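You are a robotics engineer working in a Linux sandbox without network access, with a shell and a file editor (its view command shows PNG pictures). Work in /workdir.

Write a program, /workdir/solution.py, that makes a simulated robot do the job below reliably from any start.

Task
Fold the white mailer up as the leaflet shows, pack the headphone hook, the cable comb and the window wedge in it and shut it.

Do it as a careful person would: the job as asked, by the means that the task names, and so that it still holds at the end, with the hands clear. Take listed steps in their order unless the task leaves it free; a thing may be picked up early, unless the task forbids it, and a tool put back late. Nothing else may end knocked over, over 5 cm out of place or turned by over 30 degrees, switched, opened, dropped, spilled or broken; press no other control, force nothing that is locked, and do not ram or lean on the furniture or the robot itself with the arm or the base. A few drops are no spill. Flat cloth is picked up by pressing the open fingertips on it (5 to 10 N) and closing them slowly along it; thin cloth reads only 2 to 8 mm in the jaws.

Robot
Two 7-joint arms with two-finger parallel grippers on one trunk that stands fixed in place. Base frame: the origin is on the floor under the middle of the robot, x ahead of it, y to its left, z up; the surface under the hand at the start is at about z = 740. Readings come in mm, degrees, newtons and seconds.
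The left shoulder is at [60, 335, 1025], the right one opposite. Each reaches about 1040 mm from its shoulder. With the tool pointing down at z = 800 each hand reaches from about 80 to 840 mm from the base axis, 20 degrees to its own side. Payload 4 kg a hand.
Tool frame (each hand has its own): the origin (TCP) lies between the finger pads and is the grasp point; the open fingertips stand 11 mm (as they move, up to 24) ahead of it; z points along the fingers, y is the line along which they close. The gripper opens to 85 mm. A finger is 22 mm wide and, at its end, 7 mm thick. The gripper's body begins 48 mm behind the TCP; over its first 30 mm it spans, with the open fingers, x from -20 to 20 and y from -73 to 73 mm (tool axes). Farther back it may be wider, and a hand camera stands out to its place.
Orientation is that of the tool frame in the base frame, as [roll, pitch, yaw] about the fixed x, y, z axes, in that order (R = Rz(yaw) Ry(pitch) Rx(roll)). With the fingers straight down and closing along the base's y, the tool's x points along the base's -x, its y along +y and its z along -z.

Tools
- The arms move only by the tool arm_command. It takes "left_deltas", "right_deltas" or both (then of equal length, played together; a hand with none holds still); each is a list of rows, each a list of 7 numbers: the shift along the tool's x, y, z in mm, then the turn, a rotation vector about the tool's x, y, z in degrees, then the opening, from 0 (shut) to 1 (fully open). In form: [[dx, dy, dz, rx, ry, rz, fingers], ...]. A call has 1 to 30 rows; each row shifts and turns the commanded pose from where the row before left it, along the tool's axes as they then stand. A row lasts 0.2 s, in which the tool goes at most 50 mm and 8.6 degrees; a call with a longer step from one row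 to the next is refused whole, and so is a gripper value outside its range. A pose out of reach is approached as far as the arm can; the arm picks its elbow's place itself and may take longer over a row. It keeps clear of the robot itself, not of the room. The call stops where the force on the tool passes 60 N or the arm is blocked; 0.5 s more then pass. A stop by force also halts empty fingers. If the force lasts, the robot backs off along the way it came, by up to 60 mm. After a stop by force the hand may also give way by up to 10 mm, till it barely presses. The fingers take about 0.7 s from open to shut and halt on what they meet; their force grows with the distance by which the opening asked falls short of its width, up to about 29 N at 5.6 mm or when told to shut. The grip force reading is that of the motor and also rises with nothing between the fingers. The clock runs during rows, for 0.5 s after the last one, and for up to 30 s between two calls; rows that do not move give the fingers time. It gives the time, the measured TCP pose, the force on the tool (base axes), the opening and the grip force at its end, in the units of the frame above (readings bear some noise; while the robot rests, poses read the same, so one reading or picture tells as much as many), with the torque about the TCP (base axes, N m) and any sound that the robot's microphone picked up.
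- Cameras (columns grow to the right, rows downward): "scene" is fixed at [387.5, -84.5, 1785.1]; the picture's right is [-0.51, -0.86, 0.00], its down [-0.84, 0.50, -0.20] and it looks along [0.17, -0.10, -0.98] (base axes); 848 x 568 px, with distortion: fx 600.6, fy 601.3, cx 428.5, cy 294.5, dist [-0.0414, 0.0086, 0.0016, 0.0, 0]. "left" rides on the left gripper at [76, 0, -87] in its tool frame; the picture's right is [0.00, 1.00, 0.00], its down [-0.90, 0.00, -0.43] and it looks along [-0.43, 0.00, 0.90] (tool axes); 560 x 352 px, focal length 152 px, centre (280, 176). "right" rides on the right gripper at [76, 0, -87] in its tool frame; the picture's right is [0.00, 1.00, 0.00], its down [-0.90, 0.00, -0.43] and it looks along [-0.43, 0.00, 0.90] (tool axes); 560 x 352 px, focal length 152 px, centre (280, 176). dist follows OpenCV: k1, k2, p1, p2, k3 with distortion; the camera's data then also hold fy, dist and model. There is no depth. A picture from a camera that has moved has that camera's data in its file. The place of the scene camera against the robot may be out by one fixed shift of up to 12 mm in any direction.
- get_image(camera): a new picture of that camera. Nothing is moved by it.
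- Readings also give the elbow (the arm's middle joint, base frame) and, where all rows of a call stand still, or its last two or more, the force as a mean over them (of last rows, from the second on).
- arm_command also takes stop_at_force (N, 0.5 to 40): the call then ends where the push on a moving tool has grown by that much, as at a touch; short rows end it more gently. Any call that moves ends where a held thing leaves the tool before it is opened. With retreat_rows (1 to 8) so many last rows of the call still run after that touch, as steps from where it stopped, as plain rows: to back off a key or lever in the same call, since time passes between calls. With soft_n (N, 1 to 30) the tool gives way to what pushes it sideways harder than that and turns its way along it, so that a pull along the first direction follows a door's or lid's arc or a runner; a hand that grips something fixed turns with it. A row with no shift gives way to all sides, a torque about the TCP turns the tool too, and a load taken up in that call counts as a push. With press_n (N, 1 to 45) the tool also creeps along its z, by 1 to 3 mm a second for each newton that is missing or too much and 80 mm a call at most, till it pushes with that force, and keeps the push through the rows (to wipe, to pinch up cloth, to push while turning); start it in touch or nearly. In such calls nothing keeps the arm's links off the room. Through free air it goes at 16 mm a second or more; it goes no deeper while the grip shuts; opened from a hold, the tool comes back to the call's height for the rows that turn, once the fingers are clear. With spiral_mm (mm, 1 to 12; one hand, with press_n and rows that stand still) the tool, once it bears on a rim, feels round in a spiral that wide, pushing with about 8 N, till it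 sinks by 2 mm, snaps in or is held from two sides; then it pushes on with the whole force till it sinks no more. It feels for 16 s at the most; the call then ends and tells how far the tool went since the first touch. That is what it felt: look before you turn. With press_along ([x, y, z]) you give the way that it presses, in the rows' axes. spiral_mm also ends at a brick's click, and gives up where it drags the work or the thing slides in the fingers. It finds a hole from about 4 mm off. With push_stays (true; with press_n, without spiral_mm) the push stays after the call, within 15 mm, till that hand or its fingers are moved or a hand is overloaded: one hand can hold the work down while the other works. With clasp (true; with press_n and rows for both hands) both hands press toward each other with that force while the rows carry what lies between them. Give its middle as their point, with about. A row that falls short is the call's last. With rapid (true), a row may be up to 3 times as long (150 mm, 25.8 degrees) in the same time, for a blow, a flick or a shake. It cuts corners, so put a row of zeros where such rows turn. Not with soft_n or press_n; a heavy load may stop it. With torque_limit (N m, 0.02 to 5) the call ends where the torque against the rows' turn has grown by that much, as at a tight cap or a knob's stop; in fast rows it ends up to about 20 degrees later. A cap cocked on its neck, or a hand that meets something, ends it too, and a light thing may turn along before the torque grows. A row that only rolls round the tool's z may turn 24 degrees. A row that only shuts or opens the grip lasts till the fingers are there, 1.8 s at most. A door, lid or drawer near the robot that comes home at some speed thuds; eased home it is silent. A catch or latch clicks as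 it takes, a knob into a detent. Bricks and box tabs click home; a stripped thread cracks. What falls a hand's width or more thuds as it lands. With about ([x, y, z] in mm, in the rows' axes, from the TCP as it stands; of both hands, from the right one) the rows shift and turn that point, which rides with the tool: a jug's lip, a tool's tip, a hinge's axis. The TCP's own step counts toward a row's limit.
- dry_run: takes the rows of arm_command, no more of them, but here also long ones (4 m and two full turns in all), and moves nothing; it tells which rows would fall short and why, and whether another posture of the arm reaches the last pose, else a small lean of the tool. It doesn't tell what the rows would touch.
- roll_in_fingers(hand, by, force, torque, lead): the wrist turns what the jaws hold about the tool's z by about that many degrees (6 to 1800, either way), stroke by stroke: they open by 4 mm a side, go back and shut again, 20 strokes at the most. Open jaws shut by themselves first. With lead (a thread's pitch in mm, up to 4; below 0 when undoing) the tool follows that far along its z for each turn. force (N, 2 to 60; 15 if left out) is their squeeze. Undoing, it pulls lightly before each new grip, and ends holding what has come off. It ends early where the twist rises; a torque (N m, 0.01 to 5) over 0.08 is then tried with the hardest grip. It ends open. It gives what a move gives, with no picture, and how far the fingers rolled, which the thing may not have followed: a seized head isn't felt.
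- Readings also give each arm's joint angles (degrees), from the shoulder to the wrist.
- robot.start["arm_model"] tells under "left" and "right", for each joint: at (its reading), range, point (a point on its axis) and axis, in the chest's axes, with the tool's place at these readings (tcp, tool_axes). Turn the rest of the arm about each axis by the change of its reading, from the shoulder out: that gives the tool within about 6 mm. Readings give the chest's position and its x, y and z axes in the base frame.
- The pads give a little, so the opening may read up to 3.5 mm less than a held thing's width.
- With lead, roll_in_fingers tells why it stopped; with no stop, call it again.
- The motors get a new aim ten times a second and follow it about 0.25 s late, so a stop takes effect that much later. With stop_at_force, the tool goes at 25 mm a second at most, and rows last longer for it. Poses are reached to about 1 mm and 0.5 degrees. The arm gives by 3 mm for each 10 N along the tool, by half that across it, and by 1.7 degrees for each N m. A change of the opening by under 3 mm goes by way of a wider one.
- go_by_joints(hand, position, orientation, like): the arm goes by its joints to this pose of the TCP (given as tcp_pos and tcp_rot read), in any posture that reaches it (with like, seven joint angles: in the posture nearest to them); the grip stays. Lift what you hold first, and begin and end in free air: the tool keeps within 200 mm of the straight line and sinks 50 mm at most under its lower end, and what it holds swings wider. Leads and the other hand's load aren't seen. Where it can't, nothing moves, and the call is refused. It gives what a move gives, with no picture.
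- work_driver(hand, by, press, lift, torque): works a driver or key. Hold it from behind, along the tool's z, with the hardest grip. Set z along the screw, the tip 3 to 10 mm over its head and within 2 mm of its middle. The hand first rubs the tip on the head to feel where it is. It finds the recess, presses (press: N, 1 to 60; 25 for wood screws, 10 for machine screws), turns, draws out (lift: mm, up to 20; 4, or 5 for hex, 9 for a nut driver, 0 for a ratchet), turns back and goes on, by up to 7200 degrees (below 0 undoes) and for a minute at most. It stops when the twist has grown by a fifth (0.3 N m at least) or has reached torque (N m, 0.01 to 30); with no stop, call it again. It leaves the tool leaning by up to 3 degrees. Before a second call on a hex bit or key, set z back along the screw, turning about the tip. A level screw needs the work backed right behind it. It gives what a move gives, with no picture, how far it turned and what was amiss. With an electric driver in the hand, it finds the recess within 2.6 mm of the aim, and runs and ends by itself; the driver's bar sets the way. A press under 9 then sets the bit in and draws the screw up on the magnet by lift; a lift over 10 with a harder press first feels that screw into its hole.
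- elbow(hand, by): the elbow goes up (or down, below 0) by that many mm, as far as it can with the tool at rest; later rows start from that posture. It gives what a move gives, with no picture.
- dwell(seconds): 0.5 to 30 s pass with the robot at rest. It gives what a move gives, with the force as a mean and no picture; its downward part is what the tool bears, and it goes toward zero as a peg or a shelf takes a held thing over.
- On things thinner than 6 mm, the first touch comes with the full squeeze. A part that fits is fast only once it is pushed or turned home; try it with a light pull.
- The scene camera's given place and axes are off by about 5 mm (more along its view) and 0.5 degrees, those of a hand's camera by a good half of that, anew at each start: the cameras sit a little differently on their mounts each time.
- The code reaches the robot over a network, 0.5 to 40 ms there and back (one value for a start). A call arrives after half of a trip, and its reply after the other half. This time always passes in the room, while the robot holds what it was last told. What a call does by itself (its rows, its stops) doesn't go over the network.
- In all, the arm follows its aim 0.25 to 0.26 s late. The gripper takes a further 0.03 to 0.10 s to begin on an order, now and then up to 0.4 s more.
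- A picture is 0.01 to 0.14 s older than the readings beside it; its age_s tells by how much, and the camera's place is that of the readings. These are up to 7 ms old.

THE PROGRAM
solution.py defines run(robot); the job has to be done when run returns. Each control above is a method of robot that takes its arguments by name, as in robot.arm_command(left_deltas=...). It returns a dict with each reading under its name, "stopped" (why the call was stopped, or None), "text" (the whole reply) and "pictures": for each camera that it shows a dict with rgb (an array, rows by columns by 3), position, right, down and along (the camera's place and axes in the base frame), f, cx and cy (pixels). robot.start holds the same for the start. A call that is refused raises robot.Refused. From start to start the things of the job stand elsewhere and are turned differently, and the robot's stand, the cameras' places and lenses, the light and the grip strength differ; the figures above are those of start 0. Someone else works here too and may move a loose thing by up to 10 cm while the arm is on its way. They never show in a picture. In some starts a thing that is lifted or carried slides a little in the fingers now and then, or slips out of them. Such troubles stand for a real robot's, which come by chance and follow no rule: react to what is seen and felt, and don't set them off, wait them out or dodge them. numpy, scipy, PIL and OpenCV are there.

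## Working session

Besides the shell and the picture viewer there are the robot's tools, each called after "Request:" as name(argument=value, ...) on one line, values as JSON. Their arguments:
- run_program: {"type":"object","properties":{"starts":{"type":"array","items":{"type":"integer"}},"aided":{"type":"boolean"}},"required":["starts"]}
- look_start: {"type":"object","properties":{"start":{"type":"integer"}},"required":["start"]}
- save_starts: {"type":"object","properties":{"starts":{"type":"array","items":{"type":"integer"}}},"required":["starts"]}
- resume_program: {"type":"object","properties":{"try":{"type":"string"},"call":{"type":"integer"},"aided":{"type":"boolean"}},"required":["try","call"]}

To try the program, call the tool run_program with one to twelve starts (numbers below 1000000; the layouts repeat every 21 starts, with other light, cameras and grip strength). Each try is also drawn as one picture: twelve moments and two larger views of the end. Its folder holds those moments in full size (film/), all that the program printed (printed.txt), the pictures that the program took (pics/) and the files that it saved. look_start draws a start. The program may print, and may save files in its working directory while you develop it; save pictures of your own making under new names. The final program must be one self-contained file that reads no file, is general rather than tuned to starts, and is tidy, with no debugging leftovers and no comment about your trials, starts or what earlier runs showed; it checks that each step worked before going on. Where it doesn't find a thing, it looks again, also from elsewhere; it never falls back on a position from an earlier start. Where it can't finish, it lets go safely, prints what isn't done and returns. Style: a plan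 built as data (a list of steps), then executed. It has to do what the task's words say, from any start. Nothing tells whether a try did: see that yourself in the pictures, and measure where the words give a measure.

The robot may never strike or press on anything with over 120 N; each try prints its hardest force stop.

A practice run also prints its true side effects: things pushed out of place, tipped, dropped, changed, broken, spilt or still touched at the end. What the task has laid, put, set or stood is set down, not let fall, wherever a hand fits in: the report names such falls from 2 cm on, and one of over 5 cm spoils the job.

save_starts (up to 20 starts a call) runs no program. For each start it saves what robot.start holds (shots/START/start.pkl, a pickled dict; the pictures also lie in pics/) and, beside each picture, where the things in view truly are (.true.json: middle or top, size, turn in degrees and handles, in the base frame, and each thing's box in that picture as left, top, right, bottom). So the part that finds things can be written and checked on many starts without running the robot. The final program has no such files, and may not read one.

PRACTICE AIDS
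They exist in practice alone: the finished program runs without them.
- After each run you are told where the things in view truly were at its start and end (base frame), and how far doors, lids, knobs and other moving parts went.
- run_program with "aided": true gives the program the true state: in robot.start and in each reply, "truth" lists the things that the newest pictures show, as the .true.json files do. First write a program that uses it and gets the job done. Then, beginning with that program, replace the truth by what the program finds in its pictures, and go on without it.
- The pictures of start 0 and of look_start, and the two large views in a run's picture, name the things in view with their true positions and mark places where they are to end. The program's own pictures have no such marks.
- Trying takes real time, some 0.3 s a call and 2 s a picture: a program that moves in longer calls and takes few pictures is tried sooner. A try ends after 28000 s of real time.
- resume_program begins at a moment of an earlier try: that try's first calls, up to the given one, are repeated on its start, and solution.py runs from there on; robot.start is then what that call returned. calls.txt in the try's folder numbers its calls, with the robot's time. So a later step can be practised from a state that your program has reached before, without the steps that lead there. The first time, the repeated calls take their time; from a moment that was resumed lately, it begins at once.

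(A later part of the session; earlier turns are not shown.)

View /workdir/tmp/ends.png

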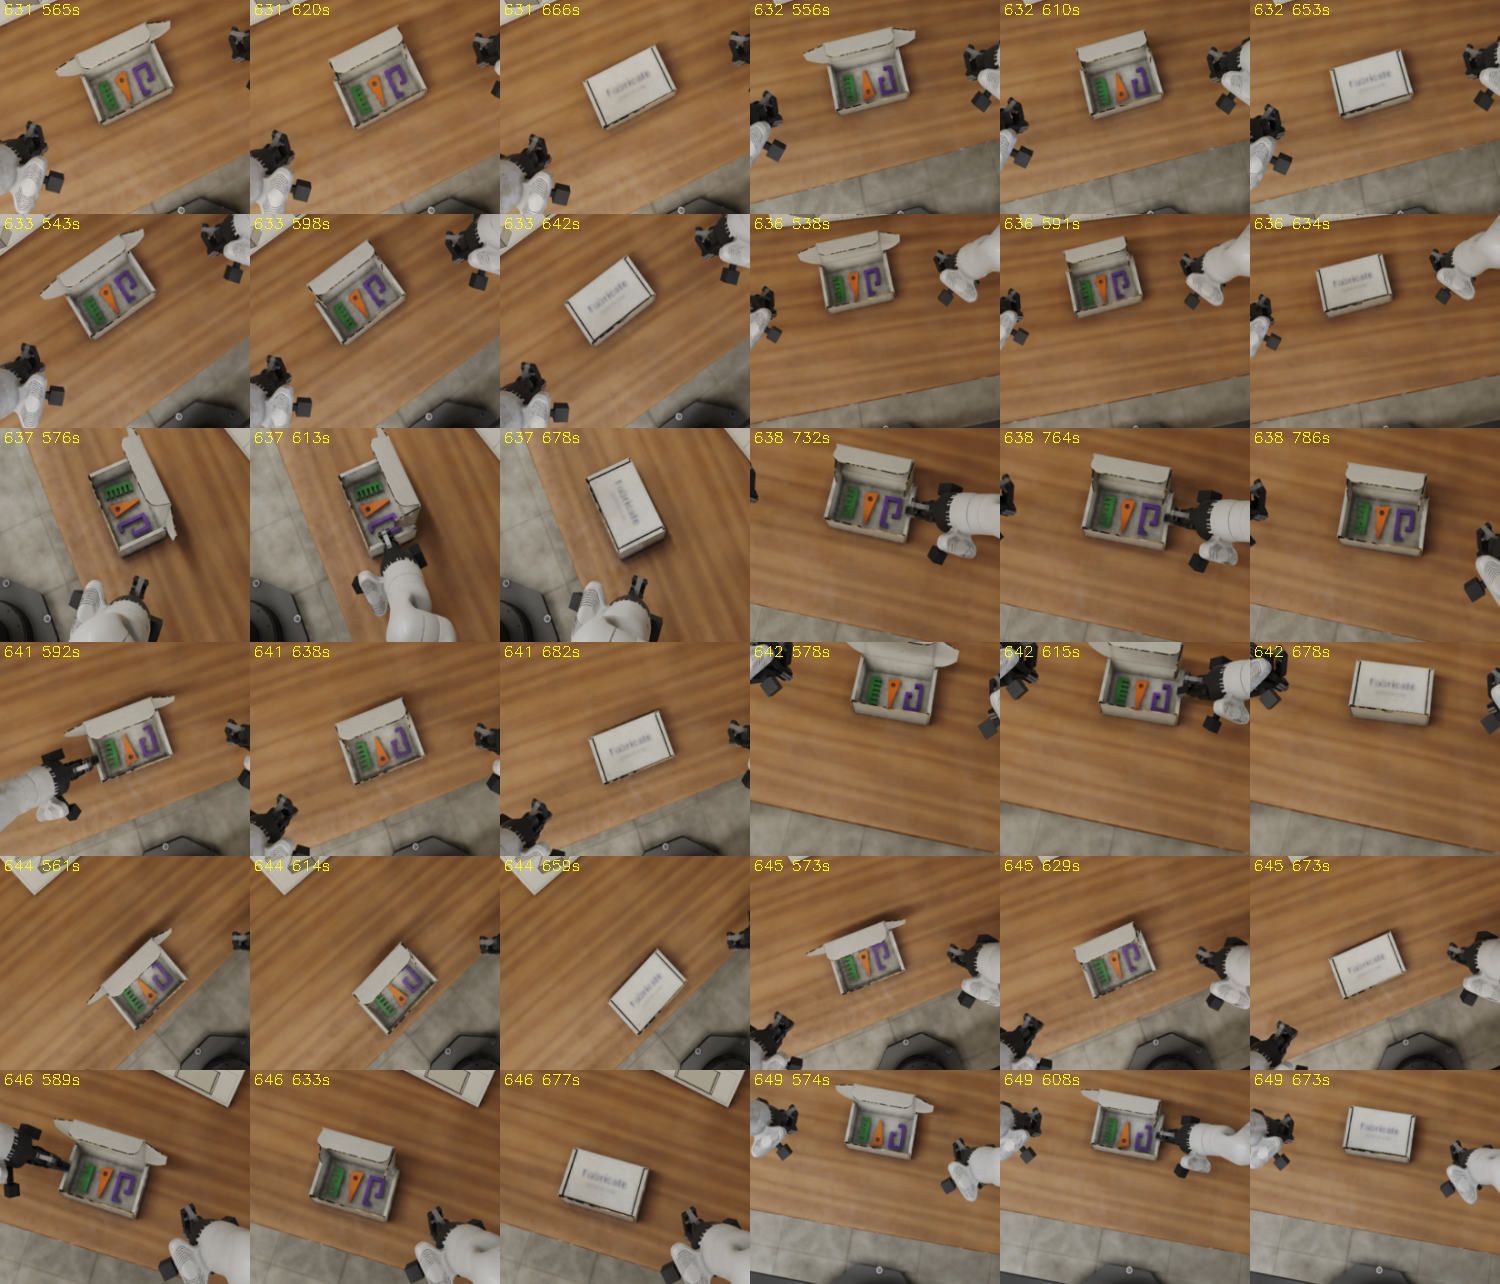

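Request:
run_program(starts=[638,735,738,739,740,743,744,745,748,752,753,755], aided=false)

```text
start 638: the program ran to its end; ended at 747 s after 571 calls; force stops 0; side effects: none; picture: runs/071_start638/film.png
truly, at the start (base frame, mm): white mailer middle [634.0, 8.0, 741.0], turned 74.0 degrees; headphone hook middle [572.0, -291.0, 748.0], turned -46.0 degrees; white mailer inside top [631.0, 9.0, 743.0], turned 74.0 degrees; cable comb middle [572.0, 311.0, 748.0], turned 18.0 degrees; window wedge middle [713.0, -199.0, 748.0], turned 47.0 degrees; white mailer right lid wing middle [496.0, 158.0, 741.0], turned to 0.0 degrees (shut 90.0, open 0.0); white mailer right back ear middle [583.0, 143.0, 741.0], turned to 0.0 degrees (shut 90.0, open 0.0); white mailer left inner wall middle [580.0, -178.0, 741.0], turned to 0.0 degrees (shut 90.0, open 0.0); white mailer left wall top middle [590.0, -145.0, 741.0], turned to 0.0 degrees (shut 90.0, open 0.0); white mailer lid middle [467.0, 57.0, 741.0], turned to -0.0 degrees (shut 90.0, open 0.0); white mailer tuck flap middle [388.0, 80.0, 741.0], turned to -0.0 degrees (shut 90.0, open 0.0); white mailer left back ear middle [519.0, -78.0, 741.0], turned to 0.0 degrees (shut 90.0, open 0.0); white mailer left outer wall middle [599.0, -112.0, 741.0], turned to -0.0 degrees (shut 90.0, open 0.0); white mailer right wall top middle [679.0, 162.0, 741.0], turned to 0.0 degrees (shut 90.0, open 0.0); white mailer right inner wall middle [689.0, 194.0, 741.0], turned to 0.0 degrees (shut 90.0, open 0.0); white mailer back wall middle [550.0, 33.0, 741.0], turned to -0.0 degrees (shut 90.0, open 0.0)
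truly, at the end (base frame, mm): white mailer middle [562.0, 2.0, 741.0], turned -88.0 degrees; white mailer right wall top middle [566.0, -88.0, 805.0], turned to 88.9 degrees (shut 90.0, open 0.0); white mailer left wall top middle [558.0, 93.0, 804.0], turned to 92.7 degrees (shut 90.0, open 0.0); white mailer right outer wall middle [566.0, -91.0, 773.0], turned to 89.6 degrees (shut 90.0, open 0.0); white mailer left outer wall middle [558.0, 96.0, 773.0], turned to 89.6 degrees (shut 90.0, open 0.0); white mailer right inner wall middle [565.0, -84.0, 774.0], turned to 90.5 degrees (shut 90.0, open 0.0); white mailer right lid wing middle [567.0, -76.0, 780.0], turned to 97.7 degrees (shut 90.0, open 0.0); white mailer left inner wall middle [559.0, 89.0, 773.0], turned to 86.6 degrees (shut 90.0, open 0.0); white mailer lid middle [564.0, 3.0, 803.0], turned to 92.3 degrees (shut 90.0, open 0.0); white mailer front wall middle [505.0, 0.0, 773.0], turned to 89.2 degrees (shut 90.0, open 0.0); white mailer tuck flap middle [509.0, 0.0, 773.0], turned to 87.1 degrees (shut 90.0, open 0.0); white mailer back wall middle [619.0, 5.0, 773.0], turned to 89.7 degrees (shut 90.0, open 0.0); leaflet middle [899.0, 162.0, 873.0], turned -73.0 degrees
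truly, parts that move: white mailer right lid wing turns from 90 (shut) to 0 (open) degrees: 0 at the start, 0 to 171.8 on the way, 97.7 at the end; white mailer right back ear turns from 90 (shut) to 0 (open) degrees: 0 at the start, -30.9 to 156.4 on the way, 89.5 at the end; white mailer left inner wall turns from 90 (shut) to 0 (open) degrees: 0 at the start, 0 to 108.8 on the way, 86.6 at the end; white mailer left wall top turns from 90 (shut) to 0 (open) degrees: 0 at the start, -1.2 to 98.9 on the way, 92.7 at the end; white mailer lid turns from 90 (shut) to 0 (open) degrees: -0 at the start, -8.2 to 92.3 on the way, 92.3 at the end; white mailer tuck flap turns from 90 (shut) to 0 (open) degrees: -0 at the start, -0 to 115.6 on the way, 87.1 at the end; white mailer left back ear turns from 90 (shut) to 0 (open) degrees: 0 at the start, -30.9 to 156.2 on the way, 89.5 at the end; white mailer left outer wall turns from 90 (shut) to 0 (open) degrees: -0 at the start, -0 to 90.4 on the way, 89.6 at the end
The mailer is folded, packed and shut.

start 735: the program ran to its end; ended at 633 s after 458 calls; force stops 0; side effects: none; picture: runs/071_start735/film.png
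truly, at the start (base frame, mm): white mailer middle [510.0, -74.0, 741.0], turned -65.0 degrees; headphone hook middle [498.0, -472.0, 748.0], turned -146.0 degrees; white mailer inside top [514.0, -73.0, 743.0], turned -65.0 degrees; cable comb middle [618.0, 187.0, 748.0], turned 54.0 degrees; window wedge middle [799.0, -292.0, 748.0], turned -115.0 degrees; white mailer right inner wall middle [592.0, -250.0, 741.0], turned to 0.0 degrees (shut 90.0, open 0.0); white mailer right wall top middle [578.0, -219.0, 741.0], turned to 0.0 degrees (shut 90.0, open 0.0); white mailer right front ear middle [480.0, -215.0, 741.0], turned to -0.0 degrees (shut 90.0, open 0.0); white mailer right outer wall middle [563.0, -188.0, 741.0], turned to -0.0 degrees (shut 90.0, open 0.0); white mailer left wall top middle [443.0, 70.0, 741.0], turned to 0.0 degrees (shut 90.0, open 0.0); white mailer left inner wall middle [428.0, 102.0, 741.0], turned to 0.0 degrees (shut 90.0, open 0.0); white mailer left outer wall middle [458.0, 39.0, 741.0], turned to -0.0 degrees (shut 90.0, open 0.0); white mailer right back ear middle [637.0, -142.0, 741.0], turned to 0.0 degrees (shut 90.0, open 0.0); white mailer left back ear middle [540.0, 66.0, 741.0], turned to 0.0 degrees (shut 90.0, open 0.0); white mailer left front ear middle [383.0, -7.0, 741.0], turned to -0.0 degrees (shut 90.0, open 0.0); white mailer front wall middle [431.0, -111.0, 741.0], turned to 0.0 degrees (shut 90.0, open 0.0)
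truly, at the end (base frame, mm): white mailer middle [574.0, -1.0, 741.0], turned -86.0 degrees; white mailer right wall top middle [579.0, -91.0, 804.0], turned to 90.6 degrees (shut 90.0, open 0.0); white mailer left wall top middle [568.0, 89.0, 804.0], turned to 93.2 degrees (shut 90.0, open 0.0); white mailer right outer wall middle [579.0, -94.0, 773.0], turned to 89.6 degrees (shut 90.0, open 0.0); white mailer left outer wall middle [568.0, 93.0, 773.0], turned to 89.6 degrees (shut 90.0, open 0.0); white mailer right inner wall middle [579.0, -87.0, 773.0], turned to 88.8 degrees (shut 90.0, open 0.0); white mailer right lid wing middle [579.0, -80.0, 779.0], turned to 95.8 degrees (shut 90.0, open 0.0); white mailer left inner wall middle [568.0, 86.0, 773.0], turned to 86.1 degrees (shut 90.0, open 0.0); white mailer lid middle [574.0, -1.0, 802.0], turned to 91.1 degrees (shut 90.0, open 0.0); white mailer front wall middle [516.0, -4.0, 773.0], turned to 87.9 degrees (shut 90.0, open 0.0); white mailer tuck flap middle [520.0, -4.0, 772.0], turned to 88.5 degrees (shut 90.0, open 0.0); white mailer back wall middle [629.0, 3.0, 773.0], turned to 91.2 degrees (shut 90.0, open 0.0)
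truly, parts that move: white mailer right inner wall turns from 90 (shut) to 0 (open) degrees: 0 at the start, 0 to 120.3 on the way, 88.8 at the end; white mailer right wall top turns from 90 (shut) to 0 (open) degrees: 0 at the start, 0 to 93.5 on the way, 90.6 at the end; white mailer right front ear turns from 90 (shut) to 0 (open) degrees: -0 at the start, -2.7 to 160.9 on the way, 89.5 at the end; white mailer right outer wall turns from 90 (shut) to 0 (open) degrees: -0 at the start, -0 to 90.4 on the way, 89.6 at the end; white mailer left wall top turns from 90 (shut) to 0 (open) degrees: 0 at the start, -1.3 to 98.8 on the way, 93.2 at the end; white mailer left inner wall turns from 90 (shut) to 0 (open) degrees: 0 at the start, 0 to 109.8 on the way, 86.1 at the end; white mailer left outer wall turns from 90 (shut) to 0 (open) degrees: -0 at the start, -0 to 90.4 on the way, 89.6 at the end; white mailer right back ear turns from 90 (shut) to 0 (open) degrees: 0 at the start, -33.7 to 157.6 on the way, 89.5 at the end
The mailer is folded, packed and shut.

start 738: the program ran to its end; ended at 659 s after 473 calls; force stops 0; side effects: none; picture: runs/071_start738/film.png
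truly, at the start (base frame, mm): white mailer middle [442.0, -50.0, 741.0], turned -81.0 degrees; headphone hook middle [517.0, -354.0, 748.0], turned -140.0 degrees; white mailer inside top [446.0, -49.0, 743.0], turned -81.0 degrees; cable comb middle [777.0, 229.0, 748.0], turned 151.0 degrees; window wedge middle [733.0, -222.0, 748.0], turned -152.0 degrees; white mailer left wall top middle [418.0, 108.0, 741.0], turned to 0.0 degrees (shut 90.0, open 0.0); white mailer right inner wall middle [472.0, -242.0, 741.0], turned to 0.0 degrees (shut 90.0, open 0.0); white mailer left inner wall middle [413.0, 142.0, 741.0], turned to 0.0 degrees (shut 90.0, open 0.0); white mailer left outer wall middle [424.0, 74.0, 741.0], turned to -0.0 degrees (shut 90.0, open 0.0); white mailer left back ear middle [511.0, 77.0, 741.0], turned to 0.0 degrees (shut 90.0, open 0.0); white mailer right wall top middle [467.0, -208.0, 741.0], turned to 0.0 degrees (shut 90.0, open 0.0); white mailer right outer wall middle [461.0, -174.0, 741.0], turned to -0.0 degrees (shut 90.0, open 0.0); white mailer left front ear middle [339.0, 51.0, 741.0], turned to -0.0 degrees (shut 90.0, open 0.0); white mailer right front ear middle [374.0, -177.0, 741.0], turned to -0.0 degrees (shut 90.0, open 0.0); white mailer left lid wing middle [599.0, 80.0, 741.0], turned to 0.0 degrees (shut 90.0, open 0.0); white mailer back wall middle [530.0, -37.0, 741.0], turned to -0.0 degrees (shut 90.0, open 0.0)
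truly, at the end (base frame, mm): white mailer middle [574.0, -1.0, 741.0], turned -88.0 degrees; white mailer right wall top middle [577.0, -91.0, 805.0], turned to 89.6 degrees (shut 90.0, open 0.0); white mailer left wall top middle [570.0, 89.0, 804.0], turned to 93.4 degrees (shut 90.0, open 0.0); white mailer right outer wall middle [577.0, -94.0, 773.0], turned to 89.5 degrees (shut 90.0, open 0.0); white mailer left outer wall middle [570.0, 93.0, 773.0], turned to 89.6 degrees (shut 90.0, open 0.0); white mailer right inner wall middle [577.0, -87.0, 774.0], turned to 89.8 degrees (shut 90.0, open 0.0); white mailer right lid wing middle [580.0, -79.0, 781.0], turned to 98.2 degrees (shut 90.0, open 0.0); white mailer left inner wall middle [571.0, 86.0, 773.0], turned to 86.0 degrees (shut 90.0, open 0.0); white mailer left lid wing middle [574.0, 77.0, 781.0], turned to 99.8 degrees (shut 90.0, open 0.0); white mailer lid middle [577.0, -1.0, 804.0], turned to 92.3 degrees (shut 90.0, open 0.0); white mailer tuck flap middle [521.0, -3.0, 775.0], turned to 87.0 degrees (shut 90.0, open 0.0); white mailer front wall middle [517.0, -3.0, 773.0], turned to 88.7 degrees (shut 90.0, open 0.0); white mailer back wall middle [631.0, 1.0, 773.0], turned to 88.7 degrees (shut 90.0, open 0.0)
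truly, parts that move: white mailer left wall top turns from 90 (shut) to 0 (open) degrees: 0 at the start, -1.2 to 99.1 on the way, 93.4 at the end; white mailer right inner wall turns from 90 (shut) to 0 (open) degrees: 0 at the start, 0 to 121.3 on the way, 89.8 at the end; white mailer left inner wall turns from 90 (shut) to 0 (open) degrees: 0 at the start, 0 to 108.9 on the way, 86 at the end; white mailer left outer wall turns from 90 (shut) to 0 (open) degrees: -0 at the start, -0 to 90.4 on the way, 89.6 at the end; white mailer left back ear turns from 90 (shut) to 0 (open) degrees: 0 at the start, -40.5 to 156.2 on the way, 89.5 at the end; white mailer right wall top turns from 90 (shut) to 0 (open) degrees: 0 at the start, 0 to 92.2 on the way, 89.6 at the end; white mailer right outer wall turns from 90 (shut) to 0 (open) degrees: -0 at the start, -0.2 to 90.4 on the way, 89.5 at the end; white mailer left front ear turns from 90 (shut) to 0 (open) degrees: -0 at the start, -3.1 to 164.7 on the way, 89.5 at the end
The cable comb is not where it was seen; going to it anew.
The cable comb is not where it was seen; going to it anew.
The cable comb is not where it was seen; going to it anew.
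The mailer is folded, packed and shut.

start 739: the program ran to its end; ended at 659 s after 475 calls; force stops 0; side effects: none; picture: runs/071_start739/film.png
truly, at the start (base frame, mm): white mailer middle [561.0, 2.0, 741.0], turned -64.0 degrees; headphone hook middle [889.0, -206.0, 748.0], turned -48.0 degrees; white mailer inside top [564.0, 3.0, 743.0], turned -64.0 degrees; cable comb middle [631.0, 307.0, 748.0], turned 136.0 degrees; window wedge middle [693.0, -263.0, 748.0], turned -112.0 degrees; white mailer right front ear middle [532.0, -139.0, 741.0], turned to -0.0 degrees (shut 90.0, open 0.0); white mailer right wall top middle [630.0, -142.0, 741.0], turned to 0.0 degrees (shut 90.0, open 0.0); white mailer right outer wall middle [615.0, -111.0, 741.0], turned to -0.0 degrees (shut 90.0, open 0.0); white mailer right inner wall middle [645.0, -173.0, 741.0], turned to 0.0 degrees (shut 90.0, open 0.0); white mailer front wall middle [482.0, -36.0, 741.0], turned to 0.0 degrees (shut 90.0, open 0.0); white mailer left inner wall middle [476.0, 177.0, 741.0], turned to 0.0 degrees (shut 90.0, open 0.0); white mailer left wall top middle [491.0, 146.0, 741.0], turned to 0.0 degrees (shut 90.0, open 0.0); white mailer right back ear middle [689.0, -64.0, 741.0], turned to 0.0 degrees (shut 90.0, open 0.0); white mailer left outer wall middle [506.0, 114.0, 741.0], turned to -0.0 degrees (shut 90.0, open 0.0); white mailer left front ear middle [433.0, 68.0, 741.0], turned to -0.0 degrees (shut 90.0, open 0.0); white mailer left back ear middle [589.0, 143.0, 741.0], turned to 0.0 degrees (shut 90.0, open 0.0)
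truly, at the end (base frame, mm): white mailer middle [578.0, 15.0, 741.0], turned -86.0 degrees; white mailer right wall top middle [584.0, -75.0, 804.0], turned to 90.6 degrees (shut 90.0, open 0.0); white mailer left wall top middle [571.0, 105.0, 804.0], turned to 92.8 degrees (shut 90.0, open 0.0); white mailer right outer wall middle [585.0, -78.0, 773.0], turned to 89.6 degrees (shut 90.0, open 0.0); white mailer left outer wall middle [571.0, 108.0, 773.0], turned to 89.6 degrees (shut 90.0, open 0.0); white mailer right lid wing middle [584.0, -64.0, 782.0], turned to 96.1 degrees (shut 90.0, open 0.0); white mailer right inner wall middle [584.0, -71.0, 773.0], turned to 88.8 degrees (shut 90.0, open 0.0); white mailer left lid wing middle [572.0, 93.0, 782.0], turned to 98.8 degrees (shut 90.0, open 0.0); white mailer left inner wall middle [571.0, 101.0, 773.0], turned to 86.5 degrees (shut 90.0, open 0.0); white mailer lid middle [578.0, 15.0, 805.0], turned to 88.7 degrees (shut 90.0, open 0.0); white mailer tuck flap middle [524.0, 11.0, 778.0], turned to 90.9 degrees (shut 90.0, open 0.0); white mailer front wall middle [521.0, 11.0, 773.0], turned to 89.1 degrees (shut 90.0, open 0.0); white mailer back wall middle [634.0, 19.0, 773.0], turned to 90.8 degrees (shut 90.0, open 0.0)
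truly, parts that move: white mailer right front ear turns from 90 (shut) to 0 (open) degrees: -0 at the start, -7.9 to 160.8 on the way, 89.5 at the end; white mailer right wall top turns from 90 (shut) to 0 (open) degrees: 0 at the start, -0.1 to 92.6 on the way, 90.6 at the end; white mailer right outer wall turns from 90 (shut) to 0 (open) degrees: -0 at the start, -0 to 90.4 on the way, 89.6 at the end; white mailer right inner wall turns from 90 (shut) to 0 (open) degrees: 0 at the start, -0.1 to 122 on the way, 88.8 at the end; white mailer front wall turns from 90 (shut) to 0 (open) degrees: 0 at the start, 0 to 138.7 on the way, 89.1 at the end; white mailer left inner wall turns from 90 (shut) to 0 (open) degrees: 0 at the start, 0 to 109.9 on the way, 86.5 at the end; white mailer left wall top turns from 90 (shut) to 0 (open) degrees: 0 at the start, -1.2 to 99.3 on the way, 92.8 at the end; white mailer right back ear turns from 90 (shut) to 0 (open) degrees: 0 at the start, -31.9 to 157.4 on the way, 89.5 at the end
The mailer is folded, packed and shut.

start 740: the program ran to its end; ended at 670 s after 460 calls; force stops 0; side effects: none; picture: runs/071_start740/film.png
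truly, at the start (base frame, mm): white mailer middle [557.0, -41.0, 741.0], turned -62.0 degrees; headphone hook middle [557.0, -318.0, 748.0], turned -71.0 degrees; white mailer inside top [561.0, -39.0, 743.0], turned -62.0 degrees; cable comb middle [747.0, 212.0, 748.0], turned -49.0 degrees; window wedge middle [684.0, -424.0, 748.0], turned -52.0 degrees; white mailer left wall top middle [482.0, 101.0, 741.0], turned to 0.0 degrees (shut 90.0, open 0.0); white mailer left outer wall middle [499.0, 70.0, 741.0], turned to -0.0 degrees (shut 90.0, open 0.0); white mailer left front ear middle [427.0, 20.0, 741.0], turned to -0.0 degrees (shut 90.0, open 0.0); white mailer left inner wall middle [466.0, 131.0, 741.0], turned to 0.0 degrees (shut 90.0, open 0.0); white mailer left back ear middle [580.0, 101.0, 741.0], turned to 0.0 degrees (shut 90.0, open 0.0); white mailer front wall middle [480.0, -82.0, 741.0], turned to 0.0 degrees (shut 90.0, open 0.0); white mailer back wall middle [635.0, 0.0, 741.0], turned to -0.0 degrees (shut 90.0, open 0.0); white mailer right front ear middle [534.0, -183.0, 741.0], turned to -0.0 degrees (shut 90.0, open 0.0); white mailer left lid wing middle [663.0, 134.0, 741.0], turned to 0.0 degrees (shut 90.0, open 0.0); white mailer right inner wall middle [648.0, -213.0, 741.0], turned to 0.0 degrees (shut 90.0, open 0.0); white mailer right wall top middle [632.0, -182.0, 741.0], turned to 0.0 degrees (shut 90.0, open 0.0)
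truly, at the end (base frame, mm): white mailer middle [580.0, 0.0, 741.0], turned -87.0 degrees; white mailer left wall top middle [575.0, 90.0, 804.0], turned to 92.9 degrees (shut 90.0, open 0.0); white mailer right wall top middle [585.0, -90.0, 804.0], turned to 92.3 degrees (shut 90.0, open 0.0); white mailer left outer wall middle [575.0, 93.0, 773.0], turned to 89.6 degrees (shut 90.0, open 0.0); white mailer right outer wall middle [586.0, -94.0, 773.0], turned to 89.6 degrees (shut 90.0, open 0.0); white mailer left inner wall middle [575.0, 86.0, 773.0], turned to 86.4 degrees (shut 90.0, open 0.0); white mailer right lid wing middle [587.0, -80.0, 780.0], turned to 96.0 degrees (shut 90.0, open 0.0); white mailer right inner wall middle [585.0, -86.0, 773.0], turned to 87.0 degrees (shut 90.0, open 0.0); white mailer lid middle [582.0, 0.0, 804.0], turned to 91.6 degrees (shut 90.0, open 0.0); white mailer tuck flap middle [527.0, -3.0, 775.0], turned to 87.8 degrees (shut 90.0, open 0.0); white mailer front wall middle [523.0, -4.0, 773.0], turned to 89.3 degrees (shut 90.0, open 0.0); white mailer back wall middle [637.0, 3.0, 773.0], turned to 89.3 degrees (shut 90.0, open 0.0)
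truly, parts that move: white mailer left wall top turns from 90 (shut) to 0 (open) degrees: 0 at the start, -1.2 to 98.6 on the way, 92.9 at the end; white mailer left outer wall turns from 90 (shut) to 0 (open) degrees: -0 at the start, -0 to 90.4 on the way, 89.6 at the end; white mailer left front ear turns from 90 (shut) to 0 (open) degrees: -0 at the start, -4.8 to 162.2 on the way, 89.5 at the end; white mailer left inner wall turns from 90 (shut) to 0 (open) degrees: 0 at the start, 0 to 109.7 on the way, 86.4 at the end; white mailer left back ear turns from 90 (shut) to 0 (open) degrees: 0 at the start, -36.3 to 157.1 on the way, 89.5 at the end; white mailer front wall turns from 90 (shut) to 0 (open) degrees: 0 at the start, 0 to 137.2 on the way, 89.3 at the end; white mailer back wall turns from 90 (shut) to 0 (open) degrees: -0 at the start, -0.1 to 150.4 on the way, 89.3 at the end; white mailer right front ear turns from 90 (shut) to 0 (open) degrees: -0 at the start, -4.8 to 161.4 on the way, 89.6 at the end
The mailer is folded, packed and shut.

start 743: the program ran to its end; ended at 737 s after 570 calls; force stops 0; side effects: none; picture: runs/071_start743/film.png
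truly, at the start (base frame, mm): white mailer middle [634.0, 8.0, 741.0], turned 74.0 degrees; headphone hook middle [572.0, -291.0, 748.0], turned -46.0 degrees; white mailer inside top [631.0, 9.0, 743.0], turned 74.0 degrees; cable comb middle [572.0, 311.0, 748.0], turned 18.0 degrees; window wedge middle [713.0, -199.0, 748.0], turned 47.0 degrees; white mailer left inner wall middle [580.0, -178.0, 741.0], turned to 0.0 degrees (shut 90.0, open 0.0); white mailer left wall top middle [590.0, -145.0, 741.0], turned to 0.0 degrees (shut 90.0, open 0.0); white mailer right lid wing middle [496.0, 158.0, 741.0], turned to 0.0 degrees (shut 90.0, open 0.0); white mailer tuck flap middle [388.0, 80.0, 741.0], turned to -0.0 degrees (shut 90.0, open 0.0); white mailer left back ear middle [519.0, -78.0, 741.0], turned to 0.0 degrees (shut 90.0, open 0.0); white mailer lid middle [467.0, 57.0, 741.0], turned to -0.0 degrees (shut 90.0, open 0.0); white mailer left outer wall middle [599.0, -112.0, 741.0], turned to -0.0 degrees (shut 90.0, open 0.0); white mailer left lid wing middle [437.0, -44.0, 741.0], turned to 0.0 degrees (shut 90.0, open 0.0); white mailer right back ear middle [583.0, 143.0, 741.0], turned to 0.0 degrees (shut 90.0, open 0.0); white mailer back wall middle [550.0, 33.0, 741.0], turned to -0.0 degrees (shut 90.0, open 0.0); white mailer left front ear middle [685.0, -127.0, 741.0], turned to -0.0 degrees (shut 90.0, open 0.0)
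truly, at the end (base frame, mm): white mailer middle [570.0, 14.0, 741.0], turned -89.0 degrees; white mailer left wall top middle [569.0, 104.0, 804.0], turned to 93.4 degrees (shut 90.0, open 0.0); white mailer right wall top middle [571.0, -76.0, 805.0], turned to 89.0 degrees (shut 90.0, open 0.0); white mailer left front ear middle [536.0, 104.0, 773.0], turned to 89.5 degrees (shut 90.0, open 0.0); white mailer right front ear middle [538.0, -77.0, 773.0], turned to 89.5 degrees (shut 90.0, open 0.0); white mailer left outer wall middle [569.0, 107.0, 773.0], turned to 89.6 degrees (shut 90.0, open 0.0); white mailer right outer wall middle [571.0, -80.0, 773.0], turned to 89.6 degrees (shut 90.0, open 0.0); white mailer left lid wing middle [570.0, 94.0, 780.0], turned to 95.7 degrees (shut 90.0, open 0.0); white mailer left inner wall middle [569.0, 100.0, 773.0], turned to 85.9 degrees (shut 90.0, open 0.0); white mailer right inner wall middle [571.0, -72.0, 774.0], turned to 90.3 degrees (shut 90.0, open 0.0); white mailer right lid wing middle [572.0, -66.0, 780.0], turned to 95.3 degrees (shut 90.0, open 0.0); white mailer lid middle [570.0, 14.0, 803.0], turned to 90.5 degrees (shut 90.0, open 0.0); white mailer front wall middle [512.0, 13.0, 773.0], turned to 86.0 degrees (shut 90.0, open 0.0); white mailer tuck flap middle [516.0, 13.0, 773.0], turned to 89.0 degrees (shut 90.0, open 0.0); white mailer back wall middle [626.0, 15.0, 773.0], turned to 91.2 degrees (shut 90.0, open 0.0); leaflet middle [899.0, 162.0, 873.0], turned -73.0 degrees
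truly, parts that move: white mailer left inner wall turns from 90 (shut) to 0 (open) degrees: 0 at the start, 0 to 109.3 on the way, 85.9 at the end; white mailer left wall top turns from 90 (shut) to 0 (open) degrees: 0 at the start, -1.2 to 98.2 on the way, 93.4 at the end; white mailer right lid wing turns from 90 (shut) to 0 (open) degrees: 0 at the start, 0 to 169.3 on the way, 95.3 at the end; white mailer tuck flap turns from 90 (shut) to 0 (open) degrees: -0 at the start, -0 to 123.8 on the way, 89 at the end; white mailer left back ear turns from 90 (shut) to 0 (open) degrees: 0 at the start, -30.2 to 159.7 on the way, 89.5 at the end; white mailer lid turns from 90 (shut) to 0 (open) degrees: -0 at the start, -9.2 to 90.5 on the way, 90.5 at the end; white mailer left outer wall turns from 90 (shut) to 0 (open) degrees: -0 at the start, -0 to 90.4 on the way, 89.6 at the end; white mailer left lid wing turns from 90 (shut) to 0 (open) degrees: 0 at the start, 0 to 167.3 on the way, 95.7 at the end
The mailer is folded, packed and shut.

start 744: the program ran to its end; ended at 690 s after 495 calls; force stops 0; side effects: none; picture: runs/071_start744/film.png
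truly, at the start (base frame, mm): white mailer middle [506.0, 53.0, 741.0], turned -90.0 degrees; headphone hook middle [598.0, -248.0, 748.0], turned 156.0 degrees; white mailer inside top [510.0, 53.0, 743.0], turned -90.0 degrees; cable comb middle [725.0, 258.0, 748.0], turned -5.0 degrees; window wedge middle [635.0, -130.0, 748.0], turned 28.0 degrees; white mailer left front ear middle [419.0, 168.0, 741.0], turned to -0.0 degrees (shut 90.0, open 0.0); white mailer right inner wall middle [507.0, -141.0, 741.0], turned to 0.0 degrees (shut 90.0, open 0.0); white mailer left outer wall middle [505.0, 178.0, 741.0], turned to -0.0 degrees (shut 90.0, open 0.0); white mailer left wall top middle [505.0, 213.0, 741.0], turned to 0.0 degrees (shut 90.0, open 0.0); white mailer front wall middle [418.0, 53.0, 741.0], turned to 0.0 degrees (shut 90.0, open 0.0); white mailer right wall top middle [507.0, -107.0, 741.0], turned to 0.0 degrees (shut 90.0, open 0.0); white mailer left inner wall middle [505.0, 247.0, 741.0], turned to 0.0 degrees (shut 90.0, open 0.0); white mailer right outer wall middle [507.0, -72.0, 741.0], turned to -0.0 degrees (shut 90.0, open 0.0); white mailer left back ear middle [592.0, 169.0, 741.0], turned to 0.0 degrees (shut 90.0, open 0.0); white mailer right front ear middle [420.0, -62.0, 741.0], turned to -0.0 degrees (shut 90.0, open 0.0); white mailer back wall middle [594.0, 54.0, 741.0], turned to -0.0 degrees (shut 90.0, open 0.0)
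truly, at the end (base frame, mm): white mailer middle [573.0, 23.0, 741.0], turned -87.0 degrees; white mailer right wall top middle [577.0, -67.0, 804.0], turned to 92.0 degrees (shut 90.0, open 0.0); white mailer left wall top middle [569.0, 113.0, 804.0], turned to 91.5 degrees (shut 90.0, open 0.0); white mailer right outer wall middle [577.0, -70.0, 773.0], turned to 89.6 degrees (shut 90.0, open 0.0); white mailer right inner wall middle [576.0, -63.0, 773.0], turned to 87.3 degrees (shut 90.0, open 0.0); white mailer left outer wall middle [569.0, 116.0, 773.0], turned to 89.6 degrees (shut 90.0, open 0.0); white mailer right lid wing middle [577.0, -56.0, 779.0], turned to 97.2 degrees (shut 90.0, open 0.0); white mailer left inner wall middle [569.0, 109.0, 773.0], turned to 87.9 degrees (shut 90.0, open 0.0); white mailer lid middle [573.0, 23.0, 802.0], turned to 91.2 degrees (shut 90.0, open 0.0); white mailer front wall middle [515.0, 20.0, 773.0], turned to 87.0 degrees (shut 90.0, open 0.0); white mailer tuck flap middle [519.0, 21.0, 772.0], turned to 88.4 degrees (shut 90.0, open 0.0); white mailer back wall middle [628.0, 25.0, 773.0], turned to 91.2 degrees (shut 90.0, open 0.0)
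truly, parts that move: white mailer left front ear turns from 90 (shut) to 0 (open) degrees: -0 at the start, -5.8 to 161.5 on the way, 89.5 at the end; white mailer right inner wall turns from 90 (shut) to 0 (open) degrees: 0 at the start, 0 to 121.3 on the way, 87.3 at the end; white mailer left outer wall turns from 90 (shut) to 0 (open) degrees: -0 at the start, -0 to 90.4 on the way, 89.6 at the end; white mailer left wall top turns from 90 (shut) to 0 (open) degrees: 0 at the start, -1.3 to 93.7 on the way, 91.5 at the end; white mailer front wall turns from 90 (shut) to 0 (open) degrees: 0 at the start, 0 to 137.7 on the way, 87 at the end; white mailer right wall top turns from 90 (shut) to 0 (open) degrees: 0 at the start, 0 to 93.2 on the way, 92 at the end; white mailer left inner wall turns from 90 (shut) to 0 (open) degrees: 0 at the start, 0 to 109.7 on the way, 87.9 at the end; white mailer right outer wall turns from 90 (shut) to 0 (open) degrees: -0 at the start, -0 to 90.4 on the way, 89.6 at the end
get the cable comb out of the way: the cable comb is not in the fingers
The mailer is folded, packed and shut.

start 745: the program ran to its end; ended at 659 s after 460 calls; force stops 0; side effects: none; picture: runs/071_start745/film.png
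truly, at the start (base frame, mm): white mailer middle [498.0, -157.0, 741.0], turned -75.0 degrees; headphone hook middle [715.0, -377.0, 748.0], turned -25.0 degrees; white mailer inside top [502.0, -156.0, 743.0], turned -75.0 degrees; cable comb middle [672.0, 113.0, 748.0], turned 21.0 degrees; window wedge middle [787.0, -270.0, 748.0], turned -8.0 degrees; white mailer left back ear middle [552.0, -23.0, 741.0], turned to 0.0 degrees (shut 90.0, open 0.0); white mailer left wall top middle [457.0, -3.0, 741.0], turned to 0.0 degrees (shut 90.0, open 0.0); white mailer left inner wall middle [448.0, 31.0, 741.0], turned to 0.0 degrees (shut 90.0, open 0.0); white mailer left outer wall middle [466.0, -36.0, 741.0], turned to -0.0 degrees (shut 90.0, open 0.0); white mailer left lid wing middle [640.0, -10.0, 741.0], turned to 0.0 degrees (shut 90.0, open 0.0); white mailer right inner wall middle [549.0, -344.0, 741.0], turned to 0.0 degrees (shut 90.0, open 0.0); white mailer back wall middle [583.0, -134.0, 741.0], turned to -0.0 degrees (shut 90.0, open 0.0); white mailer right wall top middle [540.0, -311.0, 741.0], turned to 0.0 degrees (shut 90.0, open 0.0); white mailer lid middle [667.0, -112.0, 741.0], turned to -0.0 degrees (shut 90.0, open 0.0); white mailer left front ear middle [385.0, -68.0, 741.0], turned to -0.0 degrees (shut 90.0, open 0.0); white mailer right front ear middle [444.0, -290.0, 741.0], turned to -0.0 degrees (shut 90.0, open 0.0)
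truly, at the end (base frame, mm): white mailer middle [573.0, 9.0, 741.0], turned -88.0 degrees; white mailer right wall top middle [575.0, -82.0, 805.0], turned to 90.1 degrees (shut 90.0, open 0.0); white mailer left wall top middle [570.0, 99.0, 804.0], turned to 93.2 degrees (shut 90.0, open 0.0); white mailer left outer wall middle [570.0, 102.0, 773.0], turned to 89.6 degrees (shut 90.0, open 0.0); white mailer right outer wall middle [576.0, -85.0, 773.0], turned to 89.6 degrees (shut 90.0, open 0.0); white mailer right lid wing middle [577.0, -71.0, 781.0], turned to 96.9 degrees (shut 90.0, open 0.0); white mailer left inner wall middle [570.0, 95.0, 773.0], turned to 86.2 degrees (shut 90.0, open 0.0); white mailer left lid wing middle [572.0, 88.0, 781.0], turned to 97.3 degrees (shut 90.0, open 0.0); white mailer lid middle [575.0, 9.0, 804.0], turned to 91.3 degrees (shut 90.0, open 0.0); white mailer tuck flap middle [520.0, 7.0, 775.0], turned to 88.0 degrees (shut 90.0, open 0.0); white mailer front wall middle [515.0, 7.0, 773.0], turned to 88.5 degrees (shut 90.0, open 0.0); white mailer back wall middle [629.0, 10.0, 773.0], turned to 89.3 degrees (shut 90.0, open 0.0)
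truly, parts that move: white mailer left back ear turns from 90 (shut) to 0 (open) degrees: 0 at the start, -30.4 to 157.1 on the way, 89.5 at the end; white mailer left wall top turns from 90 (shut) to 0 (open) degrees: 0 at the start, -1.3 to 97.9 on the way, 93.2 at the end; white mailer left inner wall turns from 90 (shut) to 0 (open) degrees: 0 at the start, 0 to 107.8 on the way, 86.2 at the end; white mailer left outer wall turns from 90 (shut) to 0 (open) degrees: -0 at the start, -0.1 to 90.4 on the way, 89.6 at the end; white mailer left lid wing turns from 90 (shut) to 0 (open) degrees: 0 at the start, 0 to 170.1 on the way, 97.3 at the end; white mailer right inner wall turns from 90 (shut) to 0 (open) degrees: 0 at the start, 0 to 121.6 on the way, 89.3 at the end; white mailer back wall turns from 90 (shut) to 0 (open) degrees: -0 at the start, -0.1 to 148.9 on the way, 89.3 at the end; white mailer right wall top turns from 90 (shut) to 0 (open) degrees: 0 at the start, 0 to 93.4 on the way, 90.1 at the end
The mailer is folded, packed and shut.

start 748: the program ran to its end; ended at 676 s after 495 calls; force stops 0; side effects: none; picture: runs/071_start748/film.png
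truly, at the start (base frame, mm): white mailer middle [495.0, 50.0, 741.0], turned -108.0 degrees; headphone hook middle [774.0, -231.0, 748.0], turned -90.0 degrees; white mailer inside top [498.0, 49.0, 743.0], turned -108.0 degrees; cable comb middle [756.0, 283.0, 748.0], turned -49.0 degrees; window wedge middle [570.0, -171.0, 748.0], turned -160.0 degrees; white mailer left wall top middle [544.0, 202.0, 741.0], turned to 0.0 degrees (shut 90.0, open 0.0); white mailer left front ear middle [448.0, 187.0, 741.0], turned to -0.0 degrees (shut 90.0, open 0.0); white mailer left inner wall middle [555.0, 235.0, 741.0], turned to 0.0 degrees (shut 90.0, open 0.0); white mailer left outer wall middle [533.0, 169.0, 741.0], turned to -0.0 degrees (shut 90.0, open 0.0); white mailer left back ear middle [613.0, 133.0, 741.0], turned to 0.0 degrees (shut 90.0, open 0.0); white mailer front wall middle [411.0, 78.0, 741.0], turned to 0.0 degrees (shut 90.0, open 0.0); white mailer right inner wall middle [434.0, -134.0, 741.0], turned to 0.0 degrees (shut 90.0, open 0.0); white mailer back wall middle [578.0, 23.0, 741.0], turned to -0.0 degrees (shut 90.0, open 0.0); white mailer right wall top middle [445.0, -102.0, 741.0], turned to 0.0 degrees (shut 90.0, open 0.0); white mailer left lid wing middle [693.0, 96.0, 741.0], turned to 0.0 degrees (shut 90.0, open 0.0); white mailer right outer wall middle [456.0, -68.0, 741.0], turned to -0.0 degrees (shut 90.0, open 0.0)
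truly, at the end (base frame, mm): white mailer middle [575.0, 5.0, 741.0], turned -92.0 degrees; white mailer right wall top middle [572.0, -86.0, 804.0], turned to 93.0 degrees (shut 90.0, open 0.0); white mailer left wall top middle [577.0, 95.0, 804.0], turned to 93.5 degrees (shut 90.0, open 0.0); white mailer right outer wall middle [572.0, -89.0, 773.0], turned to 89.6 degrees (shut 90.0, open 0.0); white mailer left outer wall middle [578.0, 98.0, 773.0], turned to 89.6 degrees (shut 90.0, open 0.0); white mailer right inner wall middle [572.0, -82.0, 773.0], turned to 86.4 degrees (shut 90.0, open 0.0); white mailer right lid wing middle [574.0, -75.0, 779.0], turned to 96.5 degrees (shut 90.0, open 0.0); white mailer left inner wall middle [577.0, 91.0, 773.0], turned to 85.9 degrees (shut 90.0, open 0.0); white mailer lid middle [576.0, 5.0, 802.0], turned to 91.4 degrees (shut 90.0, open 0.0); white mailer front wall middle [517.0, 6.0, 773.0], turned to 87.6 degrees (shut 90.0, open 0.0); white mailer tuck flap middle [521.0, 6.0, 772.0], turned to 88.1 degrees (shut 90.0, open 0.0); white mailer back wall middle [631.0, 3.0, 773.0], turned to 90.7 degrees (shut 90.0, open 0.0)
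truly, parts that move: white mailer left wall top turns from 90 (shut) to 0 (open) degrees: 0 at the start, -1.2 to 98 on the way, 93.5 at the end; white mailer left front ear turns from 90 (shut) to 0 (open) degrees: -0 at the start, -2.5 to 164.7 on the way, 89.5 at the end; white mailer left inner wall turns from 90 (shut) to 0 (open) degrees: 0 at the start, 0 to 108.9 on the way, 85.9 at the end; white mailer left outer wall turns from 90 (shut) to 0 (open) degrees: -0 at the start, -0 to 90.4 on the way, 89.6 at the end; white mailer left back ear turns from 90 (shut) to 0 (open) degrees: 0 at the start, -34.2 to 158.5 on the way, 89.5 at the end; white mailer front wall turns from 90 (shut) to 0 (open) degrees: 0 at the start, 0 to 135.7 on the way, 87.6 at the end; white mailer right inner wall turns from 90 (shut) to 0 (open) degrees: 0 at the start, -0.1 to 121.2 on the way, 86.4 at the end; white mailer back wall turns from 90 (shut) to 0 (open) degrees: -0 at the start, -0.1 to 149.8 on the way, 90.7 at the end
get the cable comb out of the way: the cable comb is not in the fingers
The mailer is folded, packed and shut.

start 752: the program ran to its end; ended at 657 s after 466 calls; force stops 0; side effects: none; picture: runs/071_start752/film.png
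truly, at the start (base frame, mm): white mailer middle [576.0, -19.0, 741.0], turned -107.0 degrees; headphone hook middle [632.0, -395.0, 748.0], turned -97.0 degrees; white mailer inside top [580.0, -20.0, 743.0], turned -107.0 degrees; cable comb middle [601.0, 286.0, 748.0], turned 123.0 degrees; window wedge middle [856.0, -304.0, 748.0], turned 117.0 degrees; white mailer right inner wall middle [521.0, -205.0, 741.0], turned to 0.0 degrees (shut 90.0, open 0.0); white mailer left front ear middle [526.0, 116.0, 741.0], turned to -0.0 degrees (shut 90.0, open 0.0); white mailer left wall top middle [622.0, 134.0, 741.0], turned to 0.0 degrees (shut 90.0, open 0.0); white mailer left outer wall middle [612.0, 101.0, 741.0], turned to -0.0 degrees (shut 90.0, open 0.0); white mailer right wall top middle [530.0, -172.0, 741.0], turned to 0.0 degrees (shut 90.0, open 0.0); white mailer left inner wall middle [632.0, 167.0, 741.0], turned to 0.0 degrees (shut 90.0, open 0.0); white mailer front wall middle [492.0, 6.0, 741.0], turned to 0.0 degrees (shut 90.0, open 0.0); white mailer right outer wall middle [540.0, -138.0, 741.0], turned to -0.0 degrees (shut 90.0, open 0.0); white mailer right back ear middle [626.0, -154.0, 741.0], turned to 0.0 degrees (shut 90.0, open 0.0); white mailer left back ear middle [692.0, 66.0, 741.0], turned to 0.0 degrees (shut 90.0, open 0.0); white mailer right lid wing middle [714.0, -170.0, 741.0], turned to 0.0 degrees (shut 90.0, open 0.0)
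truly, at the end (base frame, mm): white mailer middle [571.0, 5.0, 741.0], turned -89.0 degrees; white mailer right wall top middle [573.0, -85.0, 804.0], turned to 91.4 degrees (shut 90.0, open 0.0); white mailer left wall top middle [569.0, 95.0, 804.0], turned to 93.0 degrees (shut 90.0, open 0.0); white mailer right outer wall middle [573.0, -88.0, 773.0], turned to 89.6 degrees (shut 90.0, open 0.0); white mailer left outer wall middle [569.0, 99.0, 773.0], turned to 89.6 degrees (shut 90.0, open 0.0); white mailer right inner wall middle [572.0, -81.0, 773.0], turned to 87.9 degrees (shut 90.0, open 0.0); white mailer left inner wall middle [569.0, 92.0, 773.0], turned to 86.4 degrees (shut 90.0, open 0.0); white mailer right lid wing middle [574.0, -74.0, 780.0], turned to 97.7 degrees (shut 90.0, open 0.0); white mailer lid middle [572.0, 5.0, 803.0], turned to 91.2 degrees (shut 90.0, open 0.0); white mailer tuck flap middle [518.0, 4.0, 774.0], turned to 88.2 degrees (shut 90.0, open 0.0); white mailer front wall middle [514.0, 4.0, 773.0], turned to 88.5 degrees (shut 90.0, open 0.0); white mailer back wall middle [627.0, 6.0, 773.0], turned to 90.2 degrees (shut 90.0, open 0.0)
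truly, parts that move: white mailer right inner wall turns from 90 (shut) to 0 (open) degrees: 0 at the start, 0 to 121.6 on the way, 87.9 at the end; white mailer left front ear turns from 90 (shut) to 0 (open) degrees: -0 at the start, -2.2 to 161.2 on the way, 89.5 at the end; white mailer left wall top turns from 90 (shut) to 0 (open) degrees: 0 at the start, -1.2 to 98.8 on the way, 93 at the end; white mailer left outer wall turns from 90 (shut) to 0 (open) degrees: -0 at the start, -0.1 to 90.4 on the way, 89.6 at the end; white mailer right wall top turns from 90 (shut) to 0 (open) degrees: 0 at the start, 0 to 93.4 on the way, 91.4 at the end; white mailer left inner wall turns from 90 (shut) to 0 (open) degrees: 0 at the start, 0 to 109.3 on the way, 86.4 at the end; white mailer front wall turns from 90 (shut) to 0 (open) degrees: 0 at the start, 0 to 135.6 on the way, 88.5 at the end; white mailer right outer wall turns from 90 (shut) to 0 (open) degrees: -0 at the start, -0.2 to 90.4 on the way, 89.6 at the end
The window wedge is not where it was seen; going to it anew.
The mailer is folded, packed and shut.

start 753: the program ran to its end; ended at 665 s after 480 calls; force stops 0; side effects: none; picture: runs/071_start753/film.png
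truly, at the start (base frame, mm): white mailer middle [492.0, 4.0, 741.0], turned -85.0 degrees; headphone hook middle [601.0, -299.0, 748.0], turned 107.0 degrees; white mailer inside top [496.0, 4.0, 743.0], turned -85.0 degrees; cable comb middle [636.0, 273.0, 748.0], turned -154.0 degrees; window wedge middle [779.0, -191.0, 748.0], turned -167.0 degrees; white mailer left wall top middle [478.0, 163.0, 741.0], turned to 0.0 degrees (shut 90.0, open 0.0); white mailer left inner wall middle [475.0, 197.0, 741.0], turned to 0.0 degrees (shut 90.0, open 0.0); white mailer left outer wall middle [481.0, 128.0, 741.0], turned to -0.0 degrees (shut 90.0, open 0.0); white mailer left front ear middle [395.0, 111.0, 741.0], turned to -0.0 degrees (shut 90.0, open 0.0); white mailer right inner wall middle [509.0, -189.0, 741.0], turned to 0.0 degrees (shut 90.0, open 0.0); white mailer right wall top middle [506.0, -155.0, 741.0], turned to 0.0 degrees (shut 90.0, open 0.0); white mailer right outer wall middle [503.0, -121.0, 741.0], turned to -0.0 degrees (shut 90.0, open 0.0); white mailer left back ear middle [568.0, 126.0, 741.0], turned to 0.0 degrees (shut 90.0, open 0.0); white mailer right front ear middle [415.0, -118.0, 741.0], turned to -0.0 degrees (shut 90.0, open 0.0); white mailer front wall middle [404.0, -4.0, 741.0], turned to 0.0 degrees (shut 90.0, open 0.0); white mailer right back ear middle [588.0, -103.0, 741.0], turned to 0.0 degrees (shut 90.0, open 0.0)
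truly, at the end (base frame, mm): white mailer middle [576.0, 14.0, 741.0], turned -88.0 degrees; white mailer right wall top middle [580.0, -76.0, 805.0], turned to 88.8 degrees (shut 90.0, open 0.0); white mailer left wall top middle [573.0, 104.0, 804.0], turned to 92.8 degrees (shut 90.0, open 0.0); white mailer right outer wall middle [580.0, -80.0, 773.0], turned to 89.6 degrees (shut 90.0, open 0.0); white mailer left outer wall middle [573.0, 107.0, 773.0], turned to 89.6 degrees (shut 90.0, open 0.0); white mailer right inner wall middle [579.0, -73.0, 774.0], turned to 90.6 degrees (shut 90.0, open 0.0); white mailer right lid wing middle [582.0, -65.0, 779.0], turned to 97.1 degrees (shut 90.0, open 0.0); white mailer left inner wall middle [573.0, 100.0, 773.0], turned to 86.6 degrees (shut 90.0, open 0.0); white mailer lid middle [579.0, 14.0, 803.0], turned to 93.1 degrees (shut 90.0, open 0.0); white mailer front wall middle [519.0, 12.0, 773.0], turned to 89.2 degrees (shut 90.0, open 0.0); white mailer tuck flap middle [524.0, 12.0, 773.0], turned to 86.3 degrees (shut 90.0, open 0.0); white mailer back wall middle [633.0, 16.0, 773.0], turned to 88.9 degrees (shut 90.0, open 0.0)
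truly, parts that move: white mailer left wall top turns from 90 (shut) to 0 (open) degrees: 0 at the start, -1.3 to 98.6 on the way, 92.8 at the end; white mailer left inner wall turns from 90 (shut) to 0 (open) degrees: 0 at the start, 0 to 109.7 on the way, 86.6 at the end; white mailer left outer wall turns from 90 (shut) to 0 (open) degrees: -0 at the start, -0.1 to 90.4 on the way, 89.6 at the end; white mailer left front ear turns from 90 (shut) to 0 (open) degrees: -0 at the start, -4.1 to 161.9 on the way, 89.5 at the end; white mailer right inner wall turns from 90 (shut) to 0 (open) degrees: 0 at the start, 0 to 121.9 on the way, 90.6 at the end; white mailer right wall top turns from 90 (shut) to 0 (open) degrees: 0 at the start, 0 to 91 on the way, 88.8 at the end; white mailer right outer wall turns from 90 (shut) to 0 (open) degrees: -0 at the start, -0.1 to 90.4 on the way, 89.6 at the end; white mailer left back ear turns from 90 (shut) to 0 (open) degrees: 0 at the start, -36.3 to 155.4 on the way, 89.5 at the end
The cable comb is not where it was seen; going to it anew.
The mailer is folded, packed and shut.

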